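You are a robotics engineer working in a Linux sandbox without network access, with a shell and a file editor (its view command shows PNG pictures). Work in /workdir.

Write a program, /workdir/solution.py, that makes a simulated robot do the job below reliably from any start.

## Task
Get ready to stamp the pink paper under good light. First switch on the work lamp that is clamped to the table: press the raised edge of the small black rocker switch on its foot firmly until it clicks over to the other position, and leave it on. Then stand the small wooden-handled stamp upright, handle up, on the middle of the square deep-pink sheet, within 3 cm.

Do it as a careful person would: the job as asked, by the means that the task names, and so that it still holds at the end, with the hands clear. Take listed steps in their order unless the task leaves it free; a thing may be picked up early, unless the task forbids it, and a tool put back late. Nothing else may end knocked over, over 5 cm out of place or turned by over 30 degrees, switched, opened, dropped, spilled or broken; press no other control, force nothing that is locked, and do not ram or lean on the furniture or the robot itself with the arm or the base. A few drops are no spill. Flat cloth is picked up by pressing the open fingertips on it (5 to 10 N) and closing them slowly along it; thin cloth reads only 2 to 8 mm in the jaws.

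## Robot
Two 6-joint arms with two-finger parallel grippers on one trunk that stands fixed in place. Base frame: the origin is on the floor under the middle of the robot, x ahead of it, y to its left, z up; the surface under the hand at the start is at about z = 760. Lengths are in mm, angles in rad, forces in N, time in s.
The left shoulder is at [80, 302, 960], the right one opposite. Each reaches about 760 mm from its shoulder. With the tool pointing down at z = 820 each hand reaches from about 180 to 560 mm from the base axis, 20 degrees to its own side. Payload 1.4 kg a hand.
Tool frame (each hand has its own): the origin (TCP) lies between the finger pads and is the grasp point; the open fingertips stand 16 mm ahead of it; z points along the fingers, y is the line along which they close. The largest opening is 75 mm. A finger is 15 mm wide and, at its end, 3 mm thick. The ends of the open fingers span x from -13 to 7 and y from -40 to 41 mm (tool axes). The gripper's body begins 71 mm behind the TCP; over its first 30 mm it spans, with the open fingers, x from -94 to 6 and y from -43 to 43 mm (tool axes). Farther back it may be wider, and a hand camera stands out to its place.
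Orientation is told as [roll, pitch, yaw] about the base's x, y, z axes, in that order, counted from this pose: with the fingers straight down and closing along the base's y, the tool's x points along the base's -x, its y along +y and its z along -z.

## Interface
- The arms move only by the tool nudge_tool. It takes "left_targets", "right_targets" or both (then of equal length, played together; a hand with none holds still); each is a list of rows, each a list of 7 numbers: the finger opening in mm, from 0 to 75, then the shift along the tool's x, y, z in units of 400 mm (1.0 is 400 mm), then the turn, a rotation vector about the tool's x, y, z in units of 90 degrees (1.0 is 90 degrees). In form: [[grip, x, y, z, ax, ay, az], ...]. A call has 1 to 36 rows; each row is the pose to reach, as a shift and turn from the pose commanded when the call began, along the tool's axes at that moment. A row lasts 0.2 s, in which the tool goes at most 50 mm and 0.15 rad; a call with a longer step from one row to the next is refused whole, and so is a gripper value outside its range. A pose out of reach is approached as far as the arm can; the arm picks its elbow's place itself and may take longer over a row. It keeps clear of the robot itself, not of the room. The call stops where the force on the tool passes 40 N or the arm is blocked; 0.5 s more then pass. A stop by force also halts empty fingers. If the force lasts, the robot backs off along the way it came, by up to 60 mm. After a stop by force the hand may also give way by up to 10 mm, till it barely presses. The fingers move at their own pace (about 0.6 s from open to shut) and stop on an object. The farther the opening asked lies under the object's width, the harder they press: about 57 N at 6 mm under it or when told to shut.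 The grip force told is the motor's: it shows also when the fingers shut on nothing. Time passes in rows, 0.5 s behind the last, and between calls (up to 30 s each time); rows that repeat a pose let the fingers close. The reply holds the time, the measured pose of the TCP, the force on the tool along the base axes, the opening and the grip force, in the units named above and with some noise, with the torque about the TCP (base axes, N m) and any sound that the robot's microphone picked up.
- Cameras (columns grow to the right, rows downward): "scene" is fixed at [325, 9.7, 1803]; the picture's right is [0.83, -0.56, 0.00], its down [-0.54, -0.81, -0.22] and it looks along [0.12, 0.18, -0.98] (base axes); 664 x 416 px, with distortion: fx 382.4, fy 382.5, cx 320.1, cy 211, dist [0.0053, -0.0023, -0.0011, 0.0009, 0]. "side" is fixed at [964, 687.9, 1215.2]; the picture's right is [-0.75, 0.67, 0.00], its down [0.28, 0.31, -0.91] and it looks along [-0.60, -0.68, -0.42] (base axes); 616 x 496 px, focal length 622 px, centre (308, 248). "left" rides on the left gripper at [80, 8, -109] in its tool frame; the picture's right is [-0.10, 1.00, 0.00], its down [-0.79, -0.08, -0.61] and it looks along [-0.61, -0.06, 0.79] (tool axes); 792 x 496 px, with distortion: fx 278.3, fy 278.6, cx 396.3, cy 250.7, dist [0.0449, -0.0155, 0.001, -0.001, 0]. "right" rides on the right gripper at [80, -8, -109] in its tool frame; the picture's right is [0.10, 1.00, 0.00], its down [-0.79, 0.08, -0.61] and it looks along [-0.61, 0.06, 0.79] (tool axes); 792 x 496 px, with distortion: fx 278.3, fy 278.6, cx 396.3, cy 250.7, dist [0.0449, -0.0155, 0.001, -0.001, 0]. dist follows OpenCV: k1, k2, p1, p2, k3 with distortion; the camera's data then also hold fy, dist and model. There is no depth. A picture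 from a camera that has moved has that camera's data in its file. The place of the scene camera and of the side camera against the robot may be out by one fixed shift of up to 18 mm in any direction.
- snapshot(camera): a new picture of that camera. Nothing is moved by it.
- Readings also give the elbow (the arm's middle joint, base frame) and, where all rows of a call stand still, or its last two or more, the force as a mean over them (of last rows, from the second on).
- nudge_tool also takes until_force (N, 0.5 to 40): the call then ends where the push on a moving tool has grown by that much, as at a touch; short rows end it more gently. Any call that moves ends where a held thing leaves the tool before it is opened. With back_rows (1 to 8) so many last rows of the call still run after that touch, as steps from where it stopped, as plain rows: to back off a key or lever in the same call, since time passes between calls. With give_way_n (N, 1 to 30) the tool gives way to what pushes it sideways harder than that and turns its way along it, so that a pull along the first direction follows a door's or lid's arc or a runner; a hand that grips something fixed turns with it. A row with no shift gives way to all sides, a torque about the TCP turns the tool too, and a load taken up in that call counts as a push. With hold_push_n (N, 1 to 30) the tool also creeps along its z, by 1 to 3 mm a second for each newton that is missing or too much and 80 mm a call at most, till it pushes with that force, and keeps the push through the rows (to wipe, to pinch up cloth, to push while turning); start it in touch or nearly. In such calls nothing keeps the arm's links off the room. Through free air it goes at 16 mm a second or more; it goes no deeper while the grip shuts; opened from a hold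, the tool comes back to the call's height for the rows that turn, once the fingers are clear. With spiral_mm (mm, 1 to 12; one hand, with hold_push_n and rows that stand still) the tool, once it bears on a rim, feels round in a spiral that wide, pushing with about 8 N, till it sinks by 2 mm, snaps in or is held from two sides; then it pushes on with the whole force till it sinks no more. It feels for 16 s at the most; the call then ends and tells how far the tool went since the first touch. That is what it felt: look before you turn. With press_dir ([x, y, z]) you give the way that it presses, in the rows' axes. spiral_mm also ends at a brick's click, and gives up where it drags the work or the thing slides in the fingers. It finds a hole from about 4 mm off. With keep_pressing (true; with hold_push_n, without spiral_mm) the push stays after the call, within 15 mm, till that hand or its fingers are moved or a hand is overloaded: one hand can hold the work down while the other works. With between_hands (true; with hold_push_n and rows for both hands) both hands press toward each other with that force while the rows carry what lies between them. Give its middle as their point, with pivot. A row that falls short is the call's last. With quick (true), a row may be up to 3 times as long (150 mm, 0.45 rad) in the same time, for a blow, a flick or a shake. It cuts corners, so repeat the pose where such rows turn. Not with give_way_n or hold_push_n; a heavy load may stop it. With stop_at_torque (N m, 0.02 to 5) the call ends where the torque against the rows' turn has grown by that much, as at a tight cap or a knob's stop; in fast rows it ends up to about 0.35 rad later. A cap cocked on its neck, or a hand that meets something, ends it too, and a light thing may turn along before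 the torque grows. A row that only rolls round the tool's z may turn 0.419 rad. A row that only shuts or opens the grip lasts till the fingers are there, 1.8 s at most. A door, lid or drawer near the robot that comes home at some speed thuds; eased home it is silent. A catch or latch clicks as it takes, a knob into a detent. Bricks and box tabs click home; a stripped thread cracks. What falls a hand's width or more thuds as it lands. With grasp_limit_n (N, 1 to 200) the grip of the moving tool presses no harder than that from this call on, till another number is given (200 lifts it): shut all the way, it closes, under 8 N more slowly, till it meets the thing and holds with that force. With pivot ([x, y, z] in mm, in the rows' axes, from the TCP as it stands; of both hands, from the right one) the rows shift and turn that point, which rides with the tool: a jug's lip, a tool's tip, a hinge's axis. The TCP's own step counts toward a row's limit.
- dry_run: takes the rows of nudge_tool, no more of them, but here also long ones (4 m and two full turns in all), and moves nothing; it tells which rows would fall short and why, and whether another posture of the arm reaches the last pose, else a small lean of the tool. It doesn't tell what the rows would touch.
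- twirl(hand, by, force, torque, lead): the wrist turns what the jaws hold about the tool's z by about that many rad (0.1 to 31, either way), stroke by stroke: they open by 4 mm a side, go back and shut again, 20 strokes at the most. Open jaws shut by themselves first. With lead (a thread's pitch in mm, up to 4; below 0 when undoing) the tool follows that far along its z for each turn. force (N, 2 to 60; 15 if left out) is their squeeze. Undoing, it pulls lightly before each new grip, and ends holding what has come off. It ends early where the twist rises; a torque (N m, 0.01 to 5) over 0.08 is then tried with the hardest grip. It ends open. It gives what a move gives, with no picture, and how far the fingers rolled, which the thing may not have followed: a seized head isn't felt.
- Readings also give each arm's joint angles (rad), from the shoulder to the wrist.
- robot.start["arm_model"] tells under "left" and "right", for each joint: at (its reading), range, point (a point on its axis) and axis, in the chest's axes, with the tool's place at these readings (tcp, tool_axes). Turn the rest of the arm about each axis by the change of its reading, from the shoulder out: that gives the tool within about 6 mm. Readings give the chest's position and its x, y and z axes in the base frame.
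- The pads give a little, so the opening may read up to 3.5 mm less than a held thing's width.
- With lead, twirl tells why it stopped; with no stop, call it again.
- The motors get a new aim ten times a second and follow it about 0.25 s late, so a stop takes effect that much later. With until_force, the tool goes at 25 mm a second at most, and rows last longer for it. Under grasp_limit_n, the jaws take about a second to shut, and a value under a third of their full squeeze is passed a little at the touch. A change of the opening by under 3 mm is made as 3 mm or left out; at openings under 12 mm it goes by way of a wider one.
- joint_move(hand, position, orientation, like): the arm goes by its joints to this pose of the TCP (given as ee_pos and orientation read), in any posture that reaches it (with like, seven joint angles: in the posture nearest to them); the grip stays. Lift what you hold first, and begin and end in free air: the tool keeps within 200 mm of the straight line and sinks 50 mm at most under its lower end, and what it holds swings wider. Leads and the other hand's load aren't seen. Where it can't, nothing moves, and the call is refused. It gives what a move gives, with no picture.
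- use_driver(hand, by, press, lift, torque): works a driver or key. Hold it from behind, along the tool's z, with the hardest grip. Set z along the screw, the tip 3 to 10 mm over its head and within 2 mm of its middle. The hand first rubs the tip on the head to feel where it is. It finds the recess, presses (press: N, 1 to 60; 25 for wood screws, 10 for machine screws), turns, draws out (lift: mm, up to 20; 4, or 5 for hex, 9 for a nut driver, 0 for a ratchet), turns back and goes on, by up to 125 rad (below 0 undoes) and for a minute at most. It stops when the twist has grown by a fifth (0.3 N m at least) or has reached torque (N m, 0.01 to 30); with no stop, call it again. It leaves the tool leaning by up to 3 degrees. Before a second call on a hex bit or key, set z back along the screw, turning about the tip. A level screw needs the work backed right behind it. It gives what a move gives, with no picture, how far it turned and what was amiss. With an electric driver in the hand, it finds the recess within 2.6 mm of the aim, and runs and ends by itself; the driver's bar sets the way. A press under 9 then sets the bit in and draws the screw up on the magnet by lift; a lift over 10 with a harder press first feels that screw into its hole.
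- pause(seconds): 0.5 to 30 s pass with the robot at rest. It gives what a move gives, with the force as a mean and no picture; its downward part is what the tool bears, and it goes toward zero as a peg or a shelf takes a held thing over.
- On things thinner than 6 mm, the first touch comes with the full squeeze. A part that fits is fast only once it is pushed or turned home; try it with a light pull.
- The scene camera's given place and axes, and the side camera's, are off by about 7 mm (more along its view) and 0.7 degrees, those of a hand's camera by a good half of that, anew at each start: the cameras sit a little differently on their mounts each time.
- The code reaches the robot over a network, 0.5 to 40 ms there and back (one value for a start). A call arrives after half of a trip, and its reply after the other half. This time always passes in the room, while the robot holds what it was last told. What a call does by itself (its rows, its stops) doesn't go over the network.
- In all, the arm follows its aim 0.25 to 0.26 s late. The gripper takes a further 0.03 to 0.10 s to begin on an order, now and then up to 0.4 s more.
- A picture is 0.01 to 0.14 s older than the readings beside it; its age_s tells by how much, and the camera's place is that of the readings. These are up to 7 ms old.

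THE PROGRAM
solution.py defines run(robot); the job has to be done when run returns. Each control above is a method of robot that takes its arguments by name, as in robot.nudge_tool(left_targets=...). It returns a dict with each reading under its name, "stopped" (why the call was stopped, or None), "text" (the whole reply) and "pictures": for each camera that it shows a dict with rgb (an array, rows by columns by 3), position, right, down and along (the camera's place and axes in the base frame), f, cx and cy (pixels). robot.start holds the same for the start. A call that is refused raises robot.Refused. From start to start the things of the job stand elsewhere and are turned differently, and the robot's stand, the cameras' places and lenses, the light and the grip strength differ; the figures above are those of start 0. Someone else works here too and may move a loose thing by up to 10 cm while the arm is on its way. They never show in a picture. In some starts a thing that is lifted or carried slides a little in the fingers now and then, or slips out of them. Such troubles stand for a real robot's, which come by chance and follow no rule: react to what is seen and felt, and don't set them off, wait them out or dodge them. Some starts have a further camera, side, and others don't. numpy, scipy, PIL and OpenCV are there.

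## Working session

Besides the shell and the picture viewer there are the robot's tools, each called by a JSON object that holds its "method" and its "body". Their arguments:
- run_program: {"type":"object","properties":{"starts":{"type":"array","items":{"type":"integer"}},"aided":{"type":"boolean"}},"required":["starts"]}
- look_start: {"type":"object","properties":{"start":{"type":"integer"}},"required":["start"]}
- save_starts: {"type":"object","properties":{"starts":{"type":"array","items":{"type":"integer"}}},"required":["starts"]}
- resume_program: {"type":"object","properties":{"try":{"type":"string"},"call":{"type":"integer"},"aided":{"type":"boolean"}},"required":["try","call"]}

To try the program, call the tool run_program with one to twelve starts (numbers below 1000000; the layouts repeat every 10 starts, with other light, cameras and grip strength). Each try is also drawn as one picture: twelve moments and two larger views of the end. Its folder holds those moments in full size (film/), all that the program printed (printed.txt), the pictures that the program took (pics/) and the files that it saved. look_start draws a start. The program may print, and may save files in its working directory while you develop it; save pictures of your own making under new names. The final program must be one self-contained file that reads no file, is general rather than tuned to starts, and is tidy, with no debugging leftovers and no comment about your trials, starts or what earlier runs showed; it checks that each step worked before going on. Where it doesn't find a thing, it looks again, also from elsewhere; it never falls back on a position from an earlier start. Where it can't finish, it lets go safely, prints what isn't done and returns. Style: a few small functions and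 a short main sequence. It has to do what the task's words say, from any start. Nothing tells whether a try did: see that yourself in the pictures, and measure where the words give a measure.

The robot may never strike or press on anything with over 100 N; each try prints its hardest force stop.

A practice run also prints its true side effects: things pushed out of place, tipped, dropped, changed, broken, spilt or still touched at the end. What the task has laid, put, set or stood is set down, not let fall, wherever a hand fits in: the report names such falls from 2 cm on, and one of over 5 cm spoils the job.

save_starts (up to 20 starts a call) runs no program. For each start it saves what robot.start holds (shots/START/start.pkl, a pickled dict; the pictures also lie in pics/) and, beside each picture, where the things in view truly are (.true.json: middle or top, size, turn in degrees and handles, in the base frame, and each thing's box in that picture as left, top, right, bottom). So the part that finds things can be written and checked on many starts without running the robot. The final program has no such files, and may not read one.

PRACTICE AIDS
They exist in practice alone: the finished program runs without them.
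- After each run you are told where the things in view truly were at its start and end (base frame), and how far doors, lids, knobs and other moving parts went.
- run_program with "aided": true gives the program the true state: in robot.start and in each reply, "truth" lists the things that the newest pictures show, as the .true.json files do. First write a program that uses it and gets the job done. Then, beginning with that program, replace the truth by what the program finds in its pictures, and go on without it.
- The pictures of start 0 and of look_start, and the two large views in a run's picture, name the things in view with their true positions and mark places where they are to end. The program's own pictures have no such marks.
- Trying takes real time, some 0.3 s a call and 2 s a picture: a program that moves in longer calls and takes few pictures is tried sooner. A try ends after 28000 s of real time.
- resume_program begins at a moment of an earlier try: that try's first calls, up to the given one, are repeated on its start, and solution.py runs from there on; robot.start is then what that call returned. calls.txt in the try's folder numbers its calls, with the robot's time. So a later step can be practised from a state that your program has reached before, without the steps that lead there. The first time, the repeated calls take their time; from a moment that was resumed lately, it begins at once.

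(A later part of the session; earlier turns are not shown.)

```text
truly, at the end (base frame, mm): lamp switch middle [485.0, 209.0, 785.0], turned to 12.0 degrees (shut -12.0, open 12.0); star stamp middle [622.0, 67.0, 791.0], turned 132.0 degrees; pink sheet middle [621.0, 54.0, 760.0], its own corners [[546.0, 127.0, 760.0], [547.0, -21.0, 760.0], [695.0, -20.0, 760.0], [694.0, 128.0, 760.0]], 100% lying open; green paper offcut middle [435.0, -275.0, 761.0], its own corners [[415.0, -246.0, 761.0], [445.0, -309.0, 762.0], [455.0, -304.0, 762.0], [426.0, -241.0, 761.0]], 100% lying open; pink paper offcut middle [485.0, -265.0, 761.0], its own corners [[491.0, -237.0, 761.0], [463.0, -284.0, 761.0], [480.0, -294.0, 761.0], [507.0, -246.0, 761.0]], 100% lying open; folded white sheet middle [514.0, -562.0, 762.0], its own corners [[567.0, -449.0, 760.0], [607.0, -652.0, 760.0], [606.0, -654.0, 761.0], [563.0, -448.0, 761.0]], 52% lying open; purple paper offcut middle [545.0, -288.0, 761.0], its own corners [[521.0, -289.0, 761.0], [563.0, -304.0, 762.0], [569.0, -287.0, 762.0], [527.0, -272.0, 761.0]], 100% lying open; pink woven strip middle [475.0, -135.0, 760.0], its own corners [[454.0, -55.0, 760.0], [471.0, -217.0, 760.0], [496.0, -214.0, 760.0], [479.0, -53.0, 760.0]], 100% lying open; artificial rose posy middle [656.0, -360.0, 781.0], turned -90.0 degrees; orange woven strip middle [505.0, -132.0, 761.0], its own corners [[484.0, -50.0, 761.0], [501.0, -215.0, 761.0], [526.0, -213.0, 761.0], [509.0, -48.0, 761.0]], 100% lying open; woven paper mat middle [520.0, -130.0, 761.0], its own corners [[428.0, -64.0, 760.0], [443.0, -213.0, 760.0], [612.0, -196.0, 760.0], [597.0, -46.0, 760.0]], 100% lying open; purple woven strip middle [535.0, -128.0, 761.0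], its own corners [[514.0, -49.0, 760.0], [531.0, -210.0, 760.0], [556.0, -208.0, 760.0], [539.0, -47.0, 760.0]], 100% lying open; lamp head middle [484.0, -193.0, 1208.0], turned to 0.0 degrees (shut 0.0, open 45.0); white woven strip middle [565.0, -125.0, 761.0], its own corners [[544.0, -44.0, 761.0], [561.0, -209.0, 761.0], [586.0, -206.0, 760.0], [568.0, -41.0, 760.0]], 100% lying open
truly, parts that move: lamp switch turns from -12 (shut) to 12 (open) degrees: -12 at the start, -12 to 12 on the way, 12 at the end; lamp arm turns from 0 (shut) to 60 (open) degrees: 0 at the start, 0 to 0 on the way, 0 at the end; lamp head turns from 0 (shut) to 45 (open) degrees: 0 at the start, 0 to 0 on the way, 0 at the end; blue ink pad lid turns from 0 (shut) to 125 (open) degrees: -0 at the start, -0 to -0 on the way, -0 at the end

start 1003: the program ran to its end; ended at 81 s after 51 calls; force stops 0; side effects: none; picture: runs/027_start1003/film.png
truly, at the start (base frame, mm): lamp switch middle [585.0, 110.0, 785.0], turned to -12.0 degrees (shut -12.0, open 12.0); star stamp middle [567.0, -122.0, 791.0], turned 61.0 degrees; pink sheet middle [720.0, -40.0, 760.0], its own corners [[640.0, 27.0, 760.0], [653.0, -120.0, 760.0], [800.0, -107.0, 760.0], [787.0, 40.0, 760.0]], 100% lying open; left table drawer middle [420.0, -160.0, 660.0], slid to -0.0 (shut 0.0, open 320.0); lamp arm middle [585.0, -28.0, 1253.0], turned to 0.0 degrees (shut 0.0, open 60.0); lamp head middle [584.0, -293.0, 1208.0], turned to 0.0 degrees (shut 0.0, open 45.0); pink woven strip middle [575.0, -235.0, 760.0], its own corners [[554.0, -156.0, 760.0], [571.0, -317.0, 760.0], [596.0, -314.0, 760.0], [579.0, -153.0, 760.0]], 100% lying open
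truly, at the end (base frame, mm): lamp switch middle [585.0, 109.0, 785.0], turned to 12.0 degrees (shut -12.0, open 12.0); star stamp middle [723.0, -40.0, 791.0], turned 64.0 degrees; pink sheet middle [733.0, -34.0, 760.0], its own corners [[652.0, 32.0, 760.0], [666.0, -115.0, 760.0], [814.0, -101.0, 760.0], [799.0, 47.0, 760.0]], 100% lying open; green paper offcut middle [535.0, -375.0, 761.0], its own corners [[515.0, -346.0, 761.0], [545.0, -409.0, 762.0], [555.0, -404.0, 762.0], [526.0, -341.0, 761.0]], 100% lying open; pink paper offcut middle [585.0, -365.0, 761.0], its own corners [[591.0, -337.0, 761.0], [563.0, -384.0, 761.0], [580.0, -394.0, 761.0], [607.0, -346.0, 761.0]], 100% lying open; pink woven strip middle [575.0, -235.0, 760.0], its own corners [[554.0, -156.0, 760.0], [571.0, -317.0, 760.0], [596.0, -314.0, 760.0], [579.0, -153.0, 760.0]], 100% lying open; middle table drawer middle [420.0, -650.0, 660.0], slid to 0.0 (shut 0.0, open 320.0); purple paper offcut middle [645.0, -388.0, 761.0], its own corners [[621.0, -389.0, 761.0], [663.0, -404.0, 762.0], [669.0, -388.0, 762.0], [627.0, -372.0, 761.0]], 100% lying open; orange woven strip middle [605.0, -232.0, 761.0], its own corners [[584.0, -150.0, 761.0], [601.0, -316.0, 761.0], [626.0, -313.0, 761.0], [609.0, -148.0, 761.0]], 100% lying open; woven paper mat middle [620.0, -230.0, 761.0], its own corners [[528.0, -164.0, 760.0], [543.0, -314.0, 760.0], [712.0, -296.0, 760.0], [697.0, -147.0, 760.0]], 100% lying open; purple woven strip middle [635.0, -229.0, 761.0], its own corners [[614.0, -149.0, 760.0], [631.0, -310.0, 760.0], [656.0, -308.0, 760.0], [639.0, -147.0, 760.0]], 100% lying open; lamp head middle [584.0, -293.0, 1208.0], turned to 0.0 degrees (shut 0.0, open 45.0); white woven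 strip middle [665.0, -225.0, 761.0], its own corners [[644.0, -144.0, 761.0], [661.0, -309.0, 761.0], [686.0, -307.0, 760.0], [668.0, -142.0, 760.0]], 100% lying open; folded white sheet middle [614.0, -662.0, 762.0], its own corners [[667.0, -549.0, 760.0], [707.0, -753.0, 760.0], [706.0, -754.0, 761.0], [663.0, -548.0, 761.0]], 52% lying open
truly, parts that move: lamp switch turns from -12 (shut) to 12 (open) degrees: -12 at the start, -12 to 12 on the way, 12 at the end; left table drawer slides from 0 (shut) to 320 (open) mm: -0 at the start, -0 to -0 on the way, -0 at the end; lamp arm turns from 0 (shut) to 60 (open) degrees: 0 at the start, 0 to 0 on the way, 0 at the end; lamp head turns from 0 (shut) to 45 (open) degrees: 0 at the start, 0 to 0 on the way, 0 at the end; middle table drawer slides from 0 (shut) to 320 (open) mm: 0 at the start, 0 to 0 on the way, 0 at the end; blue ink pad lid turns from 0 (shut) to 125 (open) degrees: -0 at the start, -0 to -0 on the way, -0 at the end; red ink pad lid turns from 0 (shut) to 125 (open) degrees: -0 at the start, -0 to -0 on the way, -0 at the end

start 1004: the program ran to its end; ended at 83 s after 52 calls; force stops 0; side effects: none; picture: runs/027_start1004/film.png
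truly, at the start (base frame, mm): lamp switch middle [585.0, 10.0, 785.0], turned to -12.0 degrees (shut -12.0, open 12.0); star stamp middle [333.0, -191.0, 791.0], turned 153.0 degrees; pink sheet middle [720.0, -140.0, 760.0], its own corners [[640.0, -73.0, 760.0], [653.0, -220.0, 760.0], [800.0, -207.0, 760.0], [787.0, -60.0, 760.0]], 100% lying open; lamp arm middle [585.0, -128.0, 1253.0], turned to 0.0 degrees (shut 0.0, open 60.0); left table drawer middle [420.0, -260.0, 660.0], slid to -0.0 (shut 0.0, open 320.0); lamp head middle [584.0, -393.0, 1208.0], turned to 0.0 degrees (shut 0.0, open 45.0); pink woven strip middle [575.0, -335.0, 760.0], its own corners [[554.0, -256.0, 760.0], [571.0, -417.0, 760.0], [596.0, -414.0, 760.0], [579.0, -253.0, 760.0]], 100% lying open; orange woven strip middle [605.0, -332.0, 761.0], its own corners [[584.0, -250.0, 761.0], [601.0, -416.0, 761.0], [626.0, -413.0, 761.0], [609.0, -248.0, 761.0]], 100% lying open
truly, at the end (base frame, mm): lamp switch middle [585.0, 9.0, 785.0], turned to 12.0 degrees (shut -12.0, open 12.0); star stamp middle [721.0, -132.0, 791.0], turned 104.0 degrees; pink sheet middle [720.0, -140.0, 760.0], its own corners [[643.0, -69.0, 760.0], [648.0, -217.0, 760.0], [796.0, -212.0, 760.0], [791.0, -64.0, 760.0]], 100% lying open; green paper offcut middle [535.0, -475.0, 761.0], its own corners [[515.0, -446.0, 761.0], [544.0, -509.0, 762.0], [555.0, -504.0, 762.0], [526.0, -441.0, 761.0]], 100% lying open; left table drawer middle [420.0, -260.0, 660.0], slid to -0.0 (shut 0.0, open 320.0); pink woven strip middle [575.0, -335.0, 760.0], its own corners [[554.0, -256.0, 760.0], [571.0, -417.0, 760.0], [596.0, -414.0, 760.0], [579.0, -253.0, 760.0]], 100% lying open; pink paper offcut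 middle [585.0, -465.0, 761.0], its own corners [[591.0, -437.0, 761.0], [563.0, -484.0, 761.0], [580.0, -494.0, 761.0], [607.0, -446.0, 761.0]], 100% lying open; orange woven strip middle [605.0, -332.0, 761.0], its own corners [[584.0, -250.0, 761.0], [601.0, -416.0, 761.0], [626.0, -413.0, 761.0], [609.0, -248.0, 761.0]], 100% lying open; woven paper mat middle [620.0, -330.0, 761.0], its own corners [[528.0, -264.0, 760.0], [543.0, -414.0, 760.0], [712.0, -396.0, 760.0], [697.0, -247.0, 760.0]], 100% lying open; purple woven strip middle [635.0, -329.0, 761.0], its own corners [[614.0, -249.0, 760.0], [631.0, -410.0, 760.0], [656.0, -408.0, 760.0], [639.0, -247.0, 760.0]], 100% lying open; purple paper offcut middle [645.0, -488.0, 761.0], its own corners [[621.0, -489.0, 761.0], [663.0, -504.0, 762.0], [669.0, -488.0, 762.0], [627.0, -472.0, 761.0]], 100% lying open; lamp head middle [584.0, -393.0, 1208.0], turned to 0.0 degrees (shut 0.0, open 45.0); white woven strip middle [665.0, -325.0, 761.0], its own corners [[644.0, -244.0, 761.0], [661.0, -409.0, 761.0], [686.0, -407.0, 760.0], [668.0, -242.0, 760.0]], 100% lying open; middle table drawer middle [420.0, -750.0, 660.0], slid to 0.0 (shut 0.0, open 320.0)
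truly, parts that move: lamp switch turns from -12 (shut) to 12 (open) degrees: -12 at the start, -12 to 12 on the way, 12 at the end; lamp arm turns from 0 (shut) to 60 (open) degrees: 0 at the start, 0 to 0 on the way, 0 at the end; left table drawer slides from 0 (shut) to 320 (open) mm: -0 at the start, -0 to -0 on the way, -0 at the end; lamp head turns from 0 (shut) to 45 (open) degrees: 0 at the start, 0 to 0 on the way, 0 at the end; middle table drawer slides from 0 (shut) to 320 (open) mm: 0 at the start, 0 to 0 on the way, 0 at the end; blue ink pad lid turns from 0 (shut) to 125 (open) degrees: -0 at the start, -0 to -0 on the way, -0 at the end

start 1005: the program ran to its end; ended at 93 s after 60 calls; force stops 0; side effects: none; picture: runs/027_start1005/film.png
truly, at the start (base frame, mm): lamp switch middle [485.0, 210.0, 785.0], turned to -12.0 degrees (shut -12.0, open 12.0); star stamp middle [319.0, 107.0, 791.0], turned -70.0 degrees; pink sheet middle [620.0, 60.0, 760.0], its own corners [[540.0, 127.0, 760.0], [553.0, -20.0, 760.0], [700.0, -7.0, 760.0], [687.0, 140.0, 760.0]], 100% lying open; lamp head middle [484.0, -193.0, 1208.0], turned to 0.0 degrees (shut 0.0, open 45.0); pink woven strip middle [475.0, -135.0, 760.0], its own corners [[454.0, -56.0, 760.0], [471.0, -217.0, 760.0], [496.0, -214.0, 760.0], [479.0, -53.0, 760.0]], 100% lying open; lamp arm middle [485.0, 72.0, 1253.0], turned to 0.0 degrees (shut 0.0, open 60.0); orange woven strip middle [505.0, -132.0, 761.0], its own corners [[484.0, -50.0, 761.0], [501.0, -216.0, 761.0], [526.0, -213.0, 761.0], [509.0, -48.0, 761.0]], 100% lying open; woven paper mat middle [520.0, -130.0, 761.0], its own corners [[428.0, -64.0, 760.0], [443.0, -214.0, 760.0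], [612.0, -196.0, 760.0], [597.0, -47.0, 760.0]], 100% lying open; purple woven strip middle [535.0, -129.0, 761.0], its own corners [[514.0, -49.0, 760.0], [531.0, -210.0, 760.0], [556.0, -208.0, 760.0], [539.0, -47.0, 760.0]], 100% lying open; green paper offcut middle [435.0, -275.0, 761.0], its own corners [[415.0, -246.0, 761.0], [445.0, -309.0, 762.0], [455.0, -304.0, 762.0], [426.0, -241.0, 761.0]], 100% lying open; white woven strip middle [565.0, -125.0, 761.0], its own corners [[544.0, -44.0, 761.0], [561.0, -209.0, 761.0], [586.0, -207.0, 760.0], [568.0, -42.0, 760.0]], 100% lying open; pink paper offcut middle [485.0, -265.0, 761.0], its own corners [[491.0, -237.0, 761.0], [463.0, -284.0, 761.0], [480.0, -294.0, 761.0], [507.0, -246.0, 761.0]], 100% lying open
truly, at the end (base frame, mm): lamp switch middle [485.0, 209.0, 785.0], turned to 12.0 degrees (shut -12.0, open 12.0); star stamp middle [620.0, 62.0, 791.0], turned -49.0 degrees; pink sheet middle [620.0, 59.0, 760.0], its own corners [[539.0, 126.0, 760.0], [554.0, -22.0, 760.0], [701.0, -7.0, 760.0], [686.0, 140.0, 760.0]], 100% lying open; green paper offcut middle [435.0, -275.0, 761.0], its own corners [[415.0, -246.0, 761.0], [445.0, -309.0, 762.0], [455.0, -304.0, 762.0], [426.0, -241.0, 761.0]], 100% lying open; pink paper offcut middle [485.0, -265.0, 761.0], its own corners [[491.0, -237.0, 761.0], [463.0, -284.0, 761.0], [480.0, -294.0, 761.0], [507.0, -246.0, 761.0]], 100% lying open; folded white sheet middle [514.0, -562.0, 762.0], its own corners [[567.0, -449.0, 760.0], [607.0, -653.0, 760.0], [606.0, -654.0, 761.0], [563.0, -448.0, 761.0]], 52% lying open; purple paper offcut middle [545.0, -288.0, 761.0], its own corners [[521.0, -289.0, 761.0], [563.0, -304.0, 762.0], [569.0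, -288.0, 762.0], [527.0, -272.0, 761.0]], 100% lying open; pink woven strip middle [475.0, -135.0, 760.0], its own corners [[454.0, -56.0, 760.0], [471.0, -217.0, 760.0], [496.0, -214.0, 760.0], [479.0, -53.0, 760.0]], 100% lying open; artificial rose posy middle [656.0, -360.0, 781.0], turned -90.0 degrees; orange woven strip middle [505.0, -132.0, 761.0], its own corners [[484.0, -50.0, 761.0], [501.0, -216.0, 761.0], [526.0, -213.0, 761.0], [509.0, -48.0, 761.0]], 100% lying open; woven paper mat middle [520.0, -130.0, 761.0], its own corners [[428.0, -64.0, 760.0], [443.0, -214.0, 760.0], [612.0, -196.0, 760.0], [597.0, -47.0, 760.0]], 100% lying open; purple woven strip middle [535.0, -129.0, 761.0], its own corners [[514.0, -49.0, 760.0], [531.0, -210.0, 760.0], [556.0, -208.0, 760.0], [539.0, -47.0, 760.0]], 100% lying open; lamp head middle [484.0, -193.0, 1208.0], turned to 0.0 degrees (shut 0.0, open 45.0); white woven strip middle [565.0, -125.0, 761.0], its own corners [[544.0, -44.0, 761.0], [561.0, -209.0, 761.0], [586.0, -207.0, 760.0], [568.0, -42.0, 760.0]], 100% lying open
truly, parts that move: lamp switch turns from -12 (shut) to 12 (open) degrees: -12 at the start, -12 to 12 on the way, 12 at the end; lamp head turns from 0 (shut) to 45 (open) degrees: 0 at the start, 0 to 0 on the way, 0 at the end; lamp arm turns from 0 (shut) to 60 (open) degrees: 0 at the start, 0 to 0 on the way, 0 at the end; blue ink pad lid turns from 0 (shut) to 125 (open) degrees: -0 at the start, -0 to -0 on the way, -0 at the end

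start 1006: the program ran to its end; ended at 92 s after 53 calls; force stops 0; side effects: none; picture: runs/027_start1006/film.png
truly, at the start (base frame, mm): lamp switch middle [585.0, 10.0, 785.0], turned to -12.0 degrees (shut -12.0, open 12.0); star stamp middle [316.0, -154.0, 791.0], turned 113.0 degrees; pink sheet middle [720.0, -140.0, 760.0], its own corners [[640.0, -73.0, 760.0], [653.0, -220.0, 760.0], [800.0, -207.0, 760.0], [787.0, -60.0, 760.0]], 100% lying open; left table drawer middle [420.0, -260.0, 660.0], slid to -0.0 (shut 0.0, open 320.0); lamp arm middle [585.0, -128.0, 1253.0], turned to 0.0 degrees (shut 0.0, open 60.0); lamp head middle [584.0, -393.0, 1208.0], turned to 0.0 degrees (shut 0.0, open 45.0); pink woven strip middle [575.0, -335.0, 760.0], its own corners [[554.0, -256.0, 760.0], [571.0, -417.0, 760.0], [596.0, -414.0, 760.0], [579.0, -253.0, 760.0]], 100% lying open; orange woven strip middle [605.0, -332.0, 761.0], its own corners [[584.0, -250.0, 761.0], [601.0, -416.0, 761.0], [626.0, -413.0, 761.0], [609.0, -248.0, 761.0]], 100% lying open
truly, at the end (base frame, mm): lamp switch middle [585.0, 9.0, 785.0], turned to 12.0 degrees (shut -12.0, open 12.0); star stamp middle [706.0, -146.0, 791.0], turned 89.0 degrees; pink sheet middle [719.0, -140.0, 760.0], its own corners [[638.0, -74.0, 760.0], [653.0, -221.0, 760.0], [801.0, -206.0, 760.0], [785.0, -59.0, 760.0]], 100% lying open; green paper offcut middle [535.0, -475.0, 761.0], its own corners [[515.0, -446.0, 761.0], [544.0, -509.0, 762.0], [555.0, -504.0, 762.0], [526.0, -441.0, 761.0]], 100% lying open; left table drawer middle [420.0, -260.0, 660.0], slid to -0.0 (shut 0.0, open 320.0); pink woven strip middle [575.0, -335.0, 760.0], its own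 corners [[554.0, -256.0, 760.0], [571.0, -417.0, 760.0], [596.0, -414.0, 760.0], [579.0, -253.0, 760.0]], 100% lying open; pink paper offcut middle [585.0, -465.0, 761.0], its own corners [[591.0, -437.0, 761.0], [563.0, -484.0, 761.0], [580.0, -494.0, 761.0], [607.0, -446.0, 761.0]], 100% lying open; orange woven strip middle [605.0, -332.0, 761.0], its own corners [[584.0, -250.0, 761.0], [601.0, -416.0, 761.0], [626.0, -413.0, 761.0], [609.0, -248.0, 761.0]], 100% lying open; woven paper mat middle [620.0, -330.0, 761.0], its own corners [[528.0, -264.0, 760.0], [543.0, -414.0, 760.0], [712.0, -396.0, 760.0], [697.0, -247.0, 760.0]], 100% lying open; purple woven strip middle [635.0, -329.0, 761.0], its own corners [[614.0, -249.0, 760.0], [631.0, -410.0, 760.0], [656.0, -408.0, 760.0], [639.0, -247.0, 760.0]], 100% lying open; purple paper offcut middle [645.0, -488.0, 761.0], its own corners [[621.0, -489.0, 761.0], [663.0, -504.0, 762.0], [669.0, -488.0, 762.0], [627.0, -472.0, 761.0]], 100% lying open; white woven strip middle [665.0, -325.0, 761.0], its own corners [[644.0, -244.0, 761.0], [661.0, -409.0, 761.0], [686.0, -407.0, 760.0], [668.0, -242.0, 760.0]], 100% lying open; lamp head middle [584.0, -393.0, 1208.0], turned to 0.0 degrees (shut 0.0, open 45.0)
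truly, parts that move: lamp switch turns from -12 (shut) to 12 (open) degrees: -12 at the start, -12 to 12 on the way, 12 at the end; left table drawer slides from 0 (shut) to 320 (open) mm: -0 at the start, -0 to -0 on the way, -0 at the end; lamp arm turns from 0 (shut) to 60 (open) degrees: 0 at the start, 0 to 0 on the way, 0 at the end; lamp head turns from 0 (shut) to 45 (open) degrees: 0 at the start, 0 to 0 on the way, 0 at the end; blue ink pad lid turns from 0 (shut) to 125 (open) degrees: -0 at the start, -0 to -0 on the way, -0 at the end
stand_stamp: the stamp is not where it was seen

start 1007: the program ran to its end; ended at 94 s after 57 calls; force stops 0; side effects: none; picture: runs/027_start1007/film.png
truly, at the start (base frame, mm): lamp switch middle [535.0, 160.0, 785.0], turned to -12.0 degrees (shut -12.0, open 12.0); star stamp middle [367.0, -22.0, 791.0], turned -166.0 degrees; pink sheet middle [670.0, 10.0, 760.0], its own corners [[590.0, 77.0, 760.0], [603.0, -70.0, 760.0], [750.0, -57.0, 760.0], [737.0, 90.0, 760.0]], 100% lying open; lamp head middle [534.0, -243.0, 1208.0], turned to 0.0 degrees (shut 0.0, open 45.0); left table drawer middle [370.0, -110.0, 660.0], slid to -0.0 (shut 0.0, open 320.0); pink woven strip middle [525.0, -185.0, 760.0], its own corners [[504.0, -106.0, 760.0], [521.0, -267.0, 760.0], [546.0, -264.0, 760.0], [529.0, -103.0, 760.0]], 100% lying open; lamp arm middle [535.0, 22.0, 1253.0], turned to 0.0 degrees (shut 0.0, open 60.0); orange woven strip middle [555.0, -182.0, 761.0], its own corners [[534.0, -100.0, 761.0], [551.0, -266.0, 761.0], [576.0, -263.0, 761.0], [559.0, -98.0, 761.0]], 100% lying open; woven paper mat middle [570.0, -180.0, 761.0], its own corners [[478.0, -114.0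, 760.0], [493.0, -264.0, 760.0], [662.0, -246.0, 760.0], [647.0, -97.0, 760.0]], 100% lying open; green paper offcut middle [485.0, -325.0, 761.0], its own corners [[465.0, -296.0, 761.0], [495.0, -359.0, 762.0], [505.0, -354.0, 762.0], [476.0, -291.0, 761.0]], 100% lying open; purple woven strip middle [585.0, -179.0, 761.0], its own corners [[564.0, -99.0, 760.0], [581.0, -260.0, 760.0], [606.0, -258.0, 760.0], [589.0, -97.0, 760.0]], 100% lying open; pink paper offcut middle [535.0, -315.0, 761.0], its own corners [[541.0, -287.0, 761.0], [513.0, -334.0, 761.0], [530.0, -344.0, 761.0], [557.0, -296.0, 761.0]], 100% lying open; white woven strip middle [615.0, -175.0, 761.0], its own corners [[594.0, -94.0, 761.0], [611.0, -259.0, 761.0], [636.0, -257.0, 760.0], [618.0, -92.0, 760.0]], 100% lying open
truly, at the end (base frame, mm): lamp switch middle [535.0, 159.0, 785.0], turned to 12.0 degrees (shut -12.0, open 12.0); star stamp middle [672.0, 10.0, 791.0], turned 178.0 degrees; pink sheet middle [672.0, 12.0, 760.0], its own corners [[591.0, 77.0, 760.0], [607.0, -70.0, 760.0], [754.0, -54.0, 760.0], [738.0, 93.0, 760.0]], 100% lying open; green paper offcut middle [485.0, -325.0, 761.0], its own corners [[465.0, -296.0, 761.0], [495.0, -359.0, 762.0], [505.0, -354.0, 762.0], [476.0, -291.0, 761.0]], 100% lying open; pink paper offcut middle [535.0, -315.0, 761.0], its own corners [[541.0, -287.0, 761.0], [513.0, -334.0, 761.0], [530.0, -344.0, 761.0], [557.0, -296.0, 761.0]], 100% lying open; purple paper offcut middle [595.0, -338.0, 761.0], its own corners [[571.0, -339.0, 761.0], [613.0, -354.0, 762.0], [619.0, -338.0, 762.0], [577.0, -322.0, 761.0]], 100% lying open; pink woven strip middle [525.0, -185.0, 760.0], its own corners [[504.0, -106.0, 760.0],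 [521.0, -267.0, 760.0], [546.0, -264.0, 760.0], [529.0, -103.0, 760.0]], 100% lying open; orange woven strip middle [555.0, -182.0, 761.0], its own corners [[534.0, -100.0, 761.0], [551.0, -266.0, 761.0], [576.0, -263.0, 761.0], [559.0, -98.0, 761.0]], 100% lying open; folded white sheet middle [564.0, -612.0, 762.0], its own corners [[617.0, -499.0, 760.0], [657.0, -703.0, 760.0], [656.0, -704.0, 761.0], [613.0, -498.0, 761.0]], 52% lying open; woven paper mat middle [570.0, -180.0, 761.0], its own corners [[478.0, -114.0, 760.0], [493.0, -264.0, 760.0], [662.0, -246.0, 760.0], [647.0, -97.0, 760.0]], 100% lying open; purple woven strip middle [585.0, -179.0, 761.0], its own corners [[564.0, -99.0, 760.0], [581.0, -260.0, 760.0], [606.0, -258.0, 760.0], [589.0, -97.0, 760.0]], 100% lying open; lamp head middle [534.0, -243.0, 1208.0], turned to 0.0 degrees (shut 0.0, open 45.0); artificial rose posy middle [706.0, -410.0, 781.0], turned -90.0 degrees; white woven strip middle [615.0, -175.0, 761.0], its own corners [[594.0, -94.0, 761.0], [611.0, -259.0, 761.0], [636.0, -257.0, 760.0], [618.0, -92.0, 760.0]], 100% lying open
truly, parts that move: lamp switch turns from -12 (shut) to 12 (open) degrees: -12 at the start, -12 to 12 on the way, 12 at the end; lamp head turns from 0 (shut) to 45 (open) degrees: 0 at the start, 0 to 0 on the way, 0 at the end; left table drawer slides from 0 (shut) to 320 (open) mm: -0 at the start, -0 to -0 on the way, -0 at the end; lamp arm turns from 0 (shut) to 60 (open) degrees: 0 at the start, 0 to 0 on the way, 0 at the end; blue ink pad lid turns from 0 (shut) to 125 (open) degrees: -0 at the start, -0 to -0 on the way, -0 at the end; red ink pad lid turns from 0 (shut) to 125 (open) degrees: -0 at the start, -0 to -0 on the way,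 -0 at the end
stand_stamp: the stamp is not where it was seen

start 1008: the program ran to its end; ended at 89 s after 58 calls; force stops 0; side effects: none; picture: runs/027_start1008/film.png
truly, at the start (base frame, mm): lamp switch middle [485.0, 260.0, 785.0], turned to -12.0 degrees (shut -12.0, open 12.0); star stamp middle [392.0, 97.0, 791.0], turned 16.0 degrees; pink sheet middle [620.0, 110.0, 760.0], its own corners [[540.0, 177.0, 760.0], [553.0, 30.0, 760.0], [700.0, 43.0, 760.0], [687.0, 190.0, 760.0]], 100% lying open; lamp head middle [484.0, -143.0, 1208.0], turned to 0.0 degrees (shut 0.0, open 45.0); pink woven strip middle [475.0, -85.0, 760.0], its own corners [[454.0, -6.0, 760.0], [471.0, -167.0, 760.0], [496.0, -164.0, 760.0], [479.0, -3.0, 760.0]], 100% lying open; lamp arm middle [485.0, 122.0, 1253.0], turned to 0.0 degrees (shut 0.0, open 60.0); orange woven strip middle [505.0, -82.0, 761.0], its own corners [[484.0, 0.0, 761.0], [501.0, -166.0, 761.0], [526.0, -163.0, 761.0], [509.0, 2.0, 761.0]], 100% lying open; green paper offcut middle [435.0, -225.0, 761.0], its own corners [[415.0, -196.0, 761.0], [445.0, -259.0, 762.0], [455.0, -254.0, 762.0], [426.0, -191.0, 761.0]], 100% lying open; woven paper mat middle [520.0, -80.0, 761.0], its own corners [[428.0, -14.0, 760.0], [443.0, -164.0, 760.0], [612.0, -146.0, 760.0], [597.0, 3.0, 760.0]], 100% lying open; purple woven strip middle [535.0, -79.0, 761.0], its own corners [[514.0, 1.0, 760.0], [531.0, -160.0, 760.0], [556.0, -158.0, 760.0], [539.0, 3.0, 760.0]], 100% lying open; pink paper offcut middle [485.0, -215.0, 761.0], its own corners [[491.0, -187.0, 761.0], [463.0, -234.0, 761.0], [480.0, -244.0, 761.0], [507.0, -196.0, 761.0]], 100% lying open; white woven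 strip middle [565.0, -75.0, 761.0], its own corners [[544.0, 6.0, 761.0], [561.0, -159.0, 761.0], [586.0, -157.0, 760.0], [568.0, 8.0, 760.0]], 100% lying open; purple paper offcut middle [545.0, -238.0, 761.0], its own corners [[521.0, -239.0, 761.0], [563.0, -254.0, 762.0], [569.0, -238.0, 762.0], [527.0, -222.0, 761.0]], 100% lying open
truly, at the end (base frame, mm): lamp switch middle [485.0, 259.0, 785.0], turned to 12.0 degrees (shut -12.0, open 12.0); star stamp middle [631.0, 119.0, 791.0], turned 24.0 degrees; pink sheet middle [623.0, 106.0, 760.0], its own corners [[543.0, 174.0, 760.0], [554.0, 27.0, 760.0], [702.0, 38.0, 760.0], [691.0, 185.0, 760.0]], 100% lying open; green paper offcut middle [435.0, -225.0, 761.0], its own corners [[415.0, -196.0, 761.0], [445.0, -259.0, 762.0], [455.0, -254.0, 762.0], [426.0, -191.0, 761.0]], 100% lying open; folded white sheet middle [514.0, -512.0, 762.0], its own corners [[567.0, -399.0, 760.0], [607.0, -603.0, 760.0], [606.0, -604.0, 761.0], [563.0, -398.0, 761.0]], 52% lying open; pink paper offcut middle [485.0, -215.0, 761.0], its own corners [[491.0, -187.0, 761.0], [463.0, -234.0, 761.0], [480.0, -244.0, 761.0], [507.0, -196.0, 761.0]], 100% lying open; purple paper offcut middle [545.0, -238.0, 761.0], its own corners [[521.0, -239.0, 761.0], [563.0, -254.0, 762.0], [569.0, -238.0, 762.0], [527.0, -222.0, 761.0]], 100% lying open; artificial rose posy middle [656.0, -310.0, 781.0], turned -90.0 degrees; pink woven strip middle [475.0, -85.0, 760.0], its own corners [[454.0, -6.0, 760.0], [471.0, -167.0, 760.0], [496.0, -164.0, 760.0], [479.0, -3.0, 760.0]], 100% lying open; orange woven strip middle [505.0, -82.0, 761.0], its own corners [[484.0, 0.0, 761.0], [501.0, -166.0, 761.0], [526.0, -163.0, 761.0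], [509.0, 2.0, 761.0]], 100% lying open; red mechanical pencil middle [553.0, -687.0, 764.0], turned 114.0 degrees; woven paper mat middle [520.0, -80.0, 761.0], its own corners [[428.0, -14.0, 760.0], [443.0, -164.0, 760.0], [612.0, -146.0, 760.0], [597.0, 3.0, 760.0]], 100% lying open; purple woven strip middle [535.0, -79.0, 761.0], its own corners [[514.0, 1.0, 760.0], [531.0, -160.0, 760.0], [556.0, -158.0, 760.0], [539.0, 3.0, 760.0]], 100% lying open; lamp head middle [484.0, -143.0, 1208.0], turned to 0.0 degrees (shut 0.0, open 45.0); pencil button middle [619.0, -660.0, 766.0], slid to -0.0 (shut 0.0, open 2.0)
truly, parts that move: lamp switch turns from -12 (shut) to 12 (open) degrees: -12 at the start, -12 to 12 on the way, 12 at the end; lamp head turns from 0 (shut) to 45 (open) degrees: 0 at the start, 0 to 0 on the way, 0 at the end; lamp arm turns from 0 (shut) to 60 (open) degrees: 0 at the start, 0 to 0 on the way, 0 at the end; pencil button slides from 0 (shut) to 2 (open) mm: -0 at the start, -0 to -0 on the way, -0 at the end; blue ink pad lid turns from 0 (shut) to 125 (open) degrees: -0 at the start, -0 to -0 on the way, -0 at the end
stand_stamp: the stamp is not where it was seen

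start 1009: the program ran to its end; ended at 82 s after 51 calls; force stops 0; side effects: none; picture: runs/027_start1009/film.png
truly, at the start (base frame, mm): lamp switch middle [485.0, 261.0, 785.0], turned to -12.0 degrees (shut -12.0, open 12.0); star stamp middle [251.0, -82.0, 791.0], turned -32.0 degrees; pink sheet middle [620.0, 110.0, 760.0], its own corners [[540.0, 177.0, 760.0], [553.0, 30.0, 760.0], [700.0, 43.0, 760.0], [687.0, 190.0, 760.0]], 100% lying open; green paper offcut middle [435.0, -225.0, 761.0], its own corners [[415.0, -196.0, 761.0], [445.0, -259.0, 762.0], [455.0, -254.0, 762.0], [426.0, -191.0, 761.0]], 100% lying open; pink paper offcut middle [485.0, -215.0, 761.0], its own corners [[491.0, -187.0, 761.0], [463.0, -234.0, 761.0], [480.0, -244.0, 761.0], [507.0, -196.0, 761.0]], 100% lying open; purple paper offcut middle [545.0, -238.0, 761.0], its own corners [[521.0, -239.0, 761.0], [563.0, -254.0, 762.0], [569.0, -237.0, 762.0], [527.0, -222.0, 761.0]], 100% lying open; pink woven strip middle [475.0, -85.0, 760.0], its own corners [[454.0, -5.0, 760.0], [471.0, -167.0, 760.0], [496.0, -164.0, 760.0], [479.0, -3.0, 760.0]], 100% lying open; artificial rose posy middle [656.0, -310.0, 781.0], turned -90.0 degrees; orange woven strip middle [505.0, -82.0, 761.0], its own corners [[484.0, 0.0, 761.0], [501.0, -165.0, 761.0], [526.0, -163.0, 761.0], [509.0, 2.0, 761.0]], 100% lying open; folded white sheet middle [514.0, -512.0, 762.0], its own corners [[567.0, -399.0, 760.0], [607.0, -602.0, 760.0], [606.0, -604.0, 761.0], [563.0, -398.0, 761.0]], 52% lying open; woven paper mat middle [520.0, -80.0, 761.0], its own corners [[428.0, -14.0, 760.0], [443.0, -163.0, 760.0], [612.0, -146.0, 760.0], [597.0, 4.0, 760.0]],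 100% lying open; purple woven strip middle [535.0, -78.0, 761.0], its own corners [[514.0, 1.0, 760.0], [531.0, -160.0, 760.0], [556.0, -158.0, 760.0], [539.0, 3.0, 760.0]], 100% lying open; white woven strip middle [565.0, -75.0, 761.0], its own corners [[544.0, 6.0, 761.0], [561.0, -159.0, 761.0], [586.0, -156.0, 760.0], [568.0, 9.0, 760.0]], 100% lying open; lamp arm middle [485.0, 122.0, 1253.0], turned to 0.0 degrees (shut 0.0, open 60.0); lamp head middle [484.0, -143.0, 1208.0], turned to 0.0 degrees (shut 0.0, open 45.0); eraser middle [725.0, -430.0, 766.0], turned -110.0 degrees
truly, at the end (base frame, mm): lamp switch middle [485.0, 259.0, 785.0], turned to 12.0 degrees (shut -12.0, open 12.0); star stamp middle [617.0, 112.0, 791.0], turned 42.0 degrees; pink sheet middle [622.0, 111.0, 760.0], its own corners [[541.0, 177.0, 760.0], [557.0, 30.0, 760.0], [704.0, 46.0, 760.0], [688.0, 193.0, 760.0]], 100% lying open; green paper offcut middle [435.0, -225.0, 761.0], its own corners [[415.0, -196.0, 761.0], [445.0, -259.0, 762.0], [455.0, -254.0, 762.0], [426.0, -191.0, 761.0]], 100% lying open; folded white sheet middle [514.0, -512.0, 762.0], its own corners [[567.0, -399.0, 760.0], [607.0, -602.0, 760.0], [606.0, -604.0, 761.0], [563.0, -398.0, 761.0]], 52% lying open; pink paper offcut middle [485.0, -215.0, 761.0], its own corners [[491.0, -187.0, 761.0], [463.0, -234.0, 761.0], [480.0, -244.0, 761.0], [507.0, -196.0, 761.0]], 100% lying open; purple paper offcut middle [545.0, -238.0, 761.0], its own corners [[521.0, -239.0, 761.0], [563.0, -254.0, 762.0], [569.0, -237.0, 762.0], [527.0, -222.0, 761.0]], 100% lying open; artificial rose posy middle [656.0, -310.0, 781.0], turned -90.0 degrees; pink woven strip middle [475.0, -85.0, 760.0], its own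 corners [[454.0, -5.0, 760.0], [471.0, -167.0, 760.0], [496.0, -164.0, 760.0], [479.0, -3.0, 760.0]], 100% lying open; red mechanical pencil middle [554.0, -687.0, 764.0], turned 114.0 degrees; orange woven strip middle [505.0, -82.0, 761.0], its own corners [[484.0, 0.0, 761.0], [501.0, -165.0, 761.0], [526.0, -163.0, 761.0], [509.0, 2.0, 761.0]], 100% lying open; woven paper mat middle [520.0, -80.0, 761.0], its own corners [[428.0, -14.0, 760.0], [443.0, -163.0, 760.0], [612.0, -146.0, 760.0], [597.0, 4.0, 760.0]], 100% lying open; purple woven strip middle [535.0, -78.0, 761.0], its own corners [[514.0, 1.0, 760.0], [531.0, -160.0, 760.0], [556.0, -158.0, 760.0], [539.0, 3.0, 760.0]], 100% lying open; pencil button middle [620.0, -660.0, 766.0], slid to -0.0 (shut 0.0, open 2.0); lamp head middle [484.0, -143.0, 1208.0], turned to 0.0 degrees (shut 0.0, open 45.0)
truly, parts that move: lamp switch turns from -12 (shut) to 12 (open) degrees: -12 at the start, -12 to 12 on the way, 12 at the end; lamp arm turns from 0 (shut) to 60 (open) degrees: 0 at the start, 0 to 0 on the way, 0 at the end; lamp head turns from 0 (shut) to 45 (open) degrees: 0 at the start, 0 to 0 on the way, 0 at the end; pencil button slides from 0 (shut) to 2 (open) mm: -0 at the start, -0 to -0 on the way, -0 at the end; blue ink pad lid turns from 0 (shut) to 125 (open) degrees: -0 at the start, -0 to -0 on the way, -0 at the end
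```

```bash
cd /workdir && cmp solution.py dev/final_v1.py && echo same && wc -l solution.py && ls runs | tail -20 && ls runs/027_start1003
```

```text
same
686 solution.py
025_start50
025_start53
025_start67
025_start72
025_start75
025_start88
025_start99
026_start42
026_start46
026_start60
027_start1000
027_start1001
027_start1002
027_start1003
027_start1004
027_start1005
027_start1006
027_start1007
027_start1008
027_start1009
calls.txt
film
film.png
pics
printed.txt
solution.py
```

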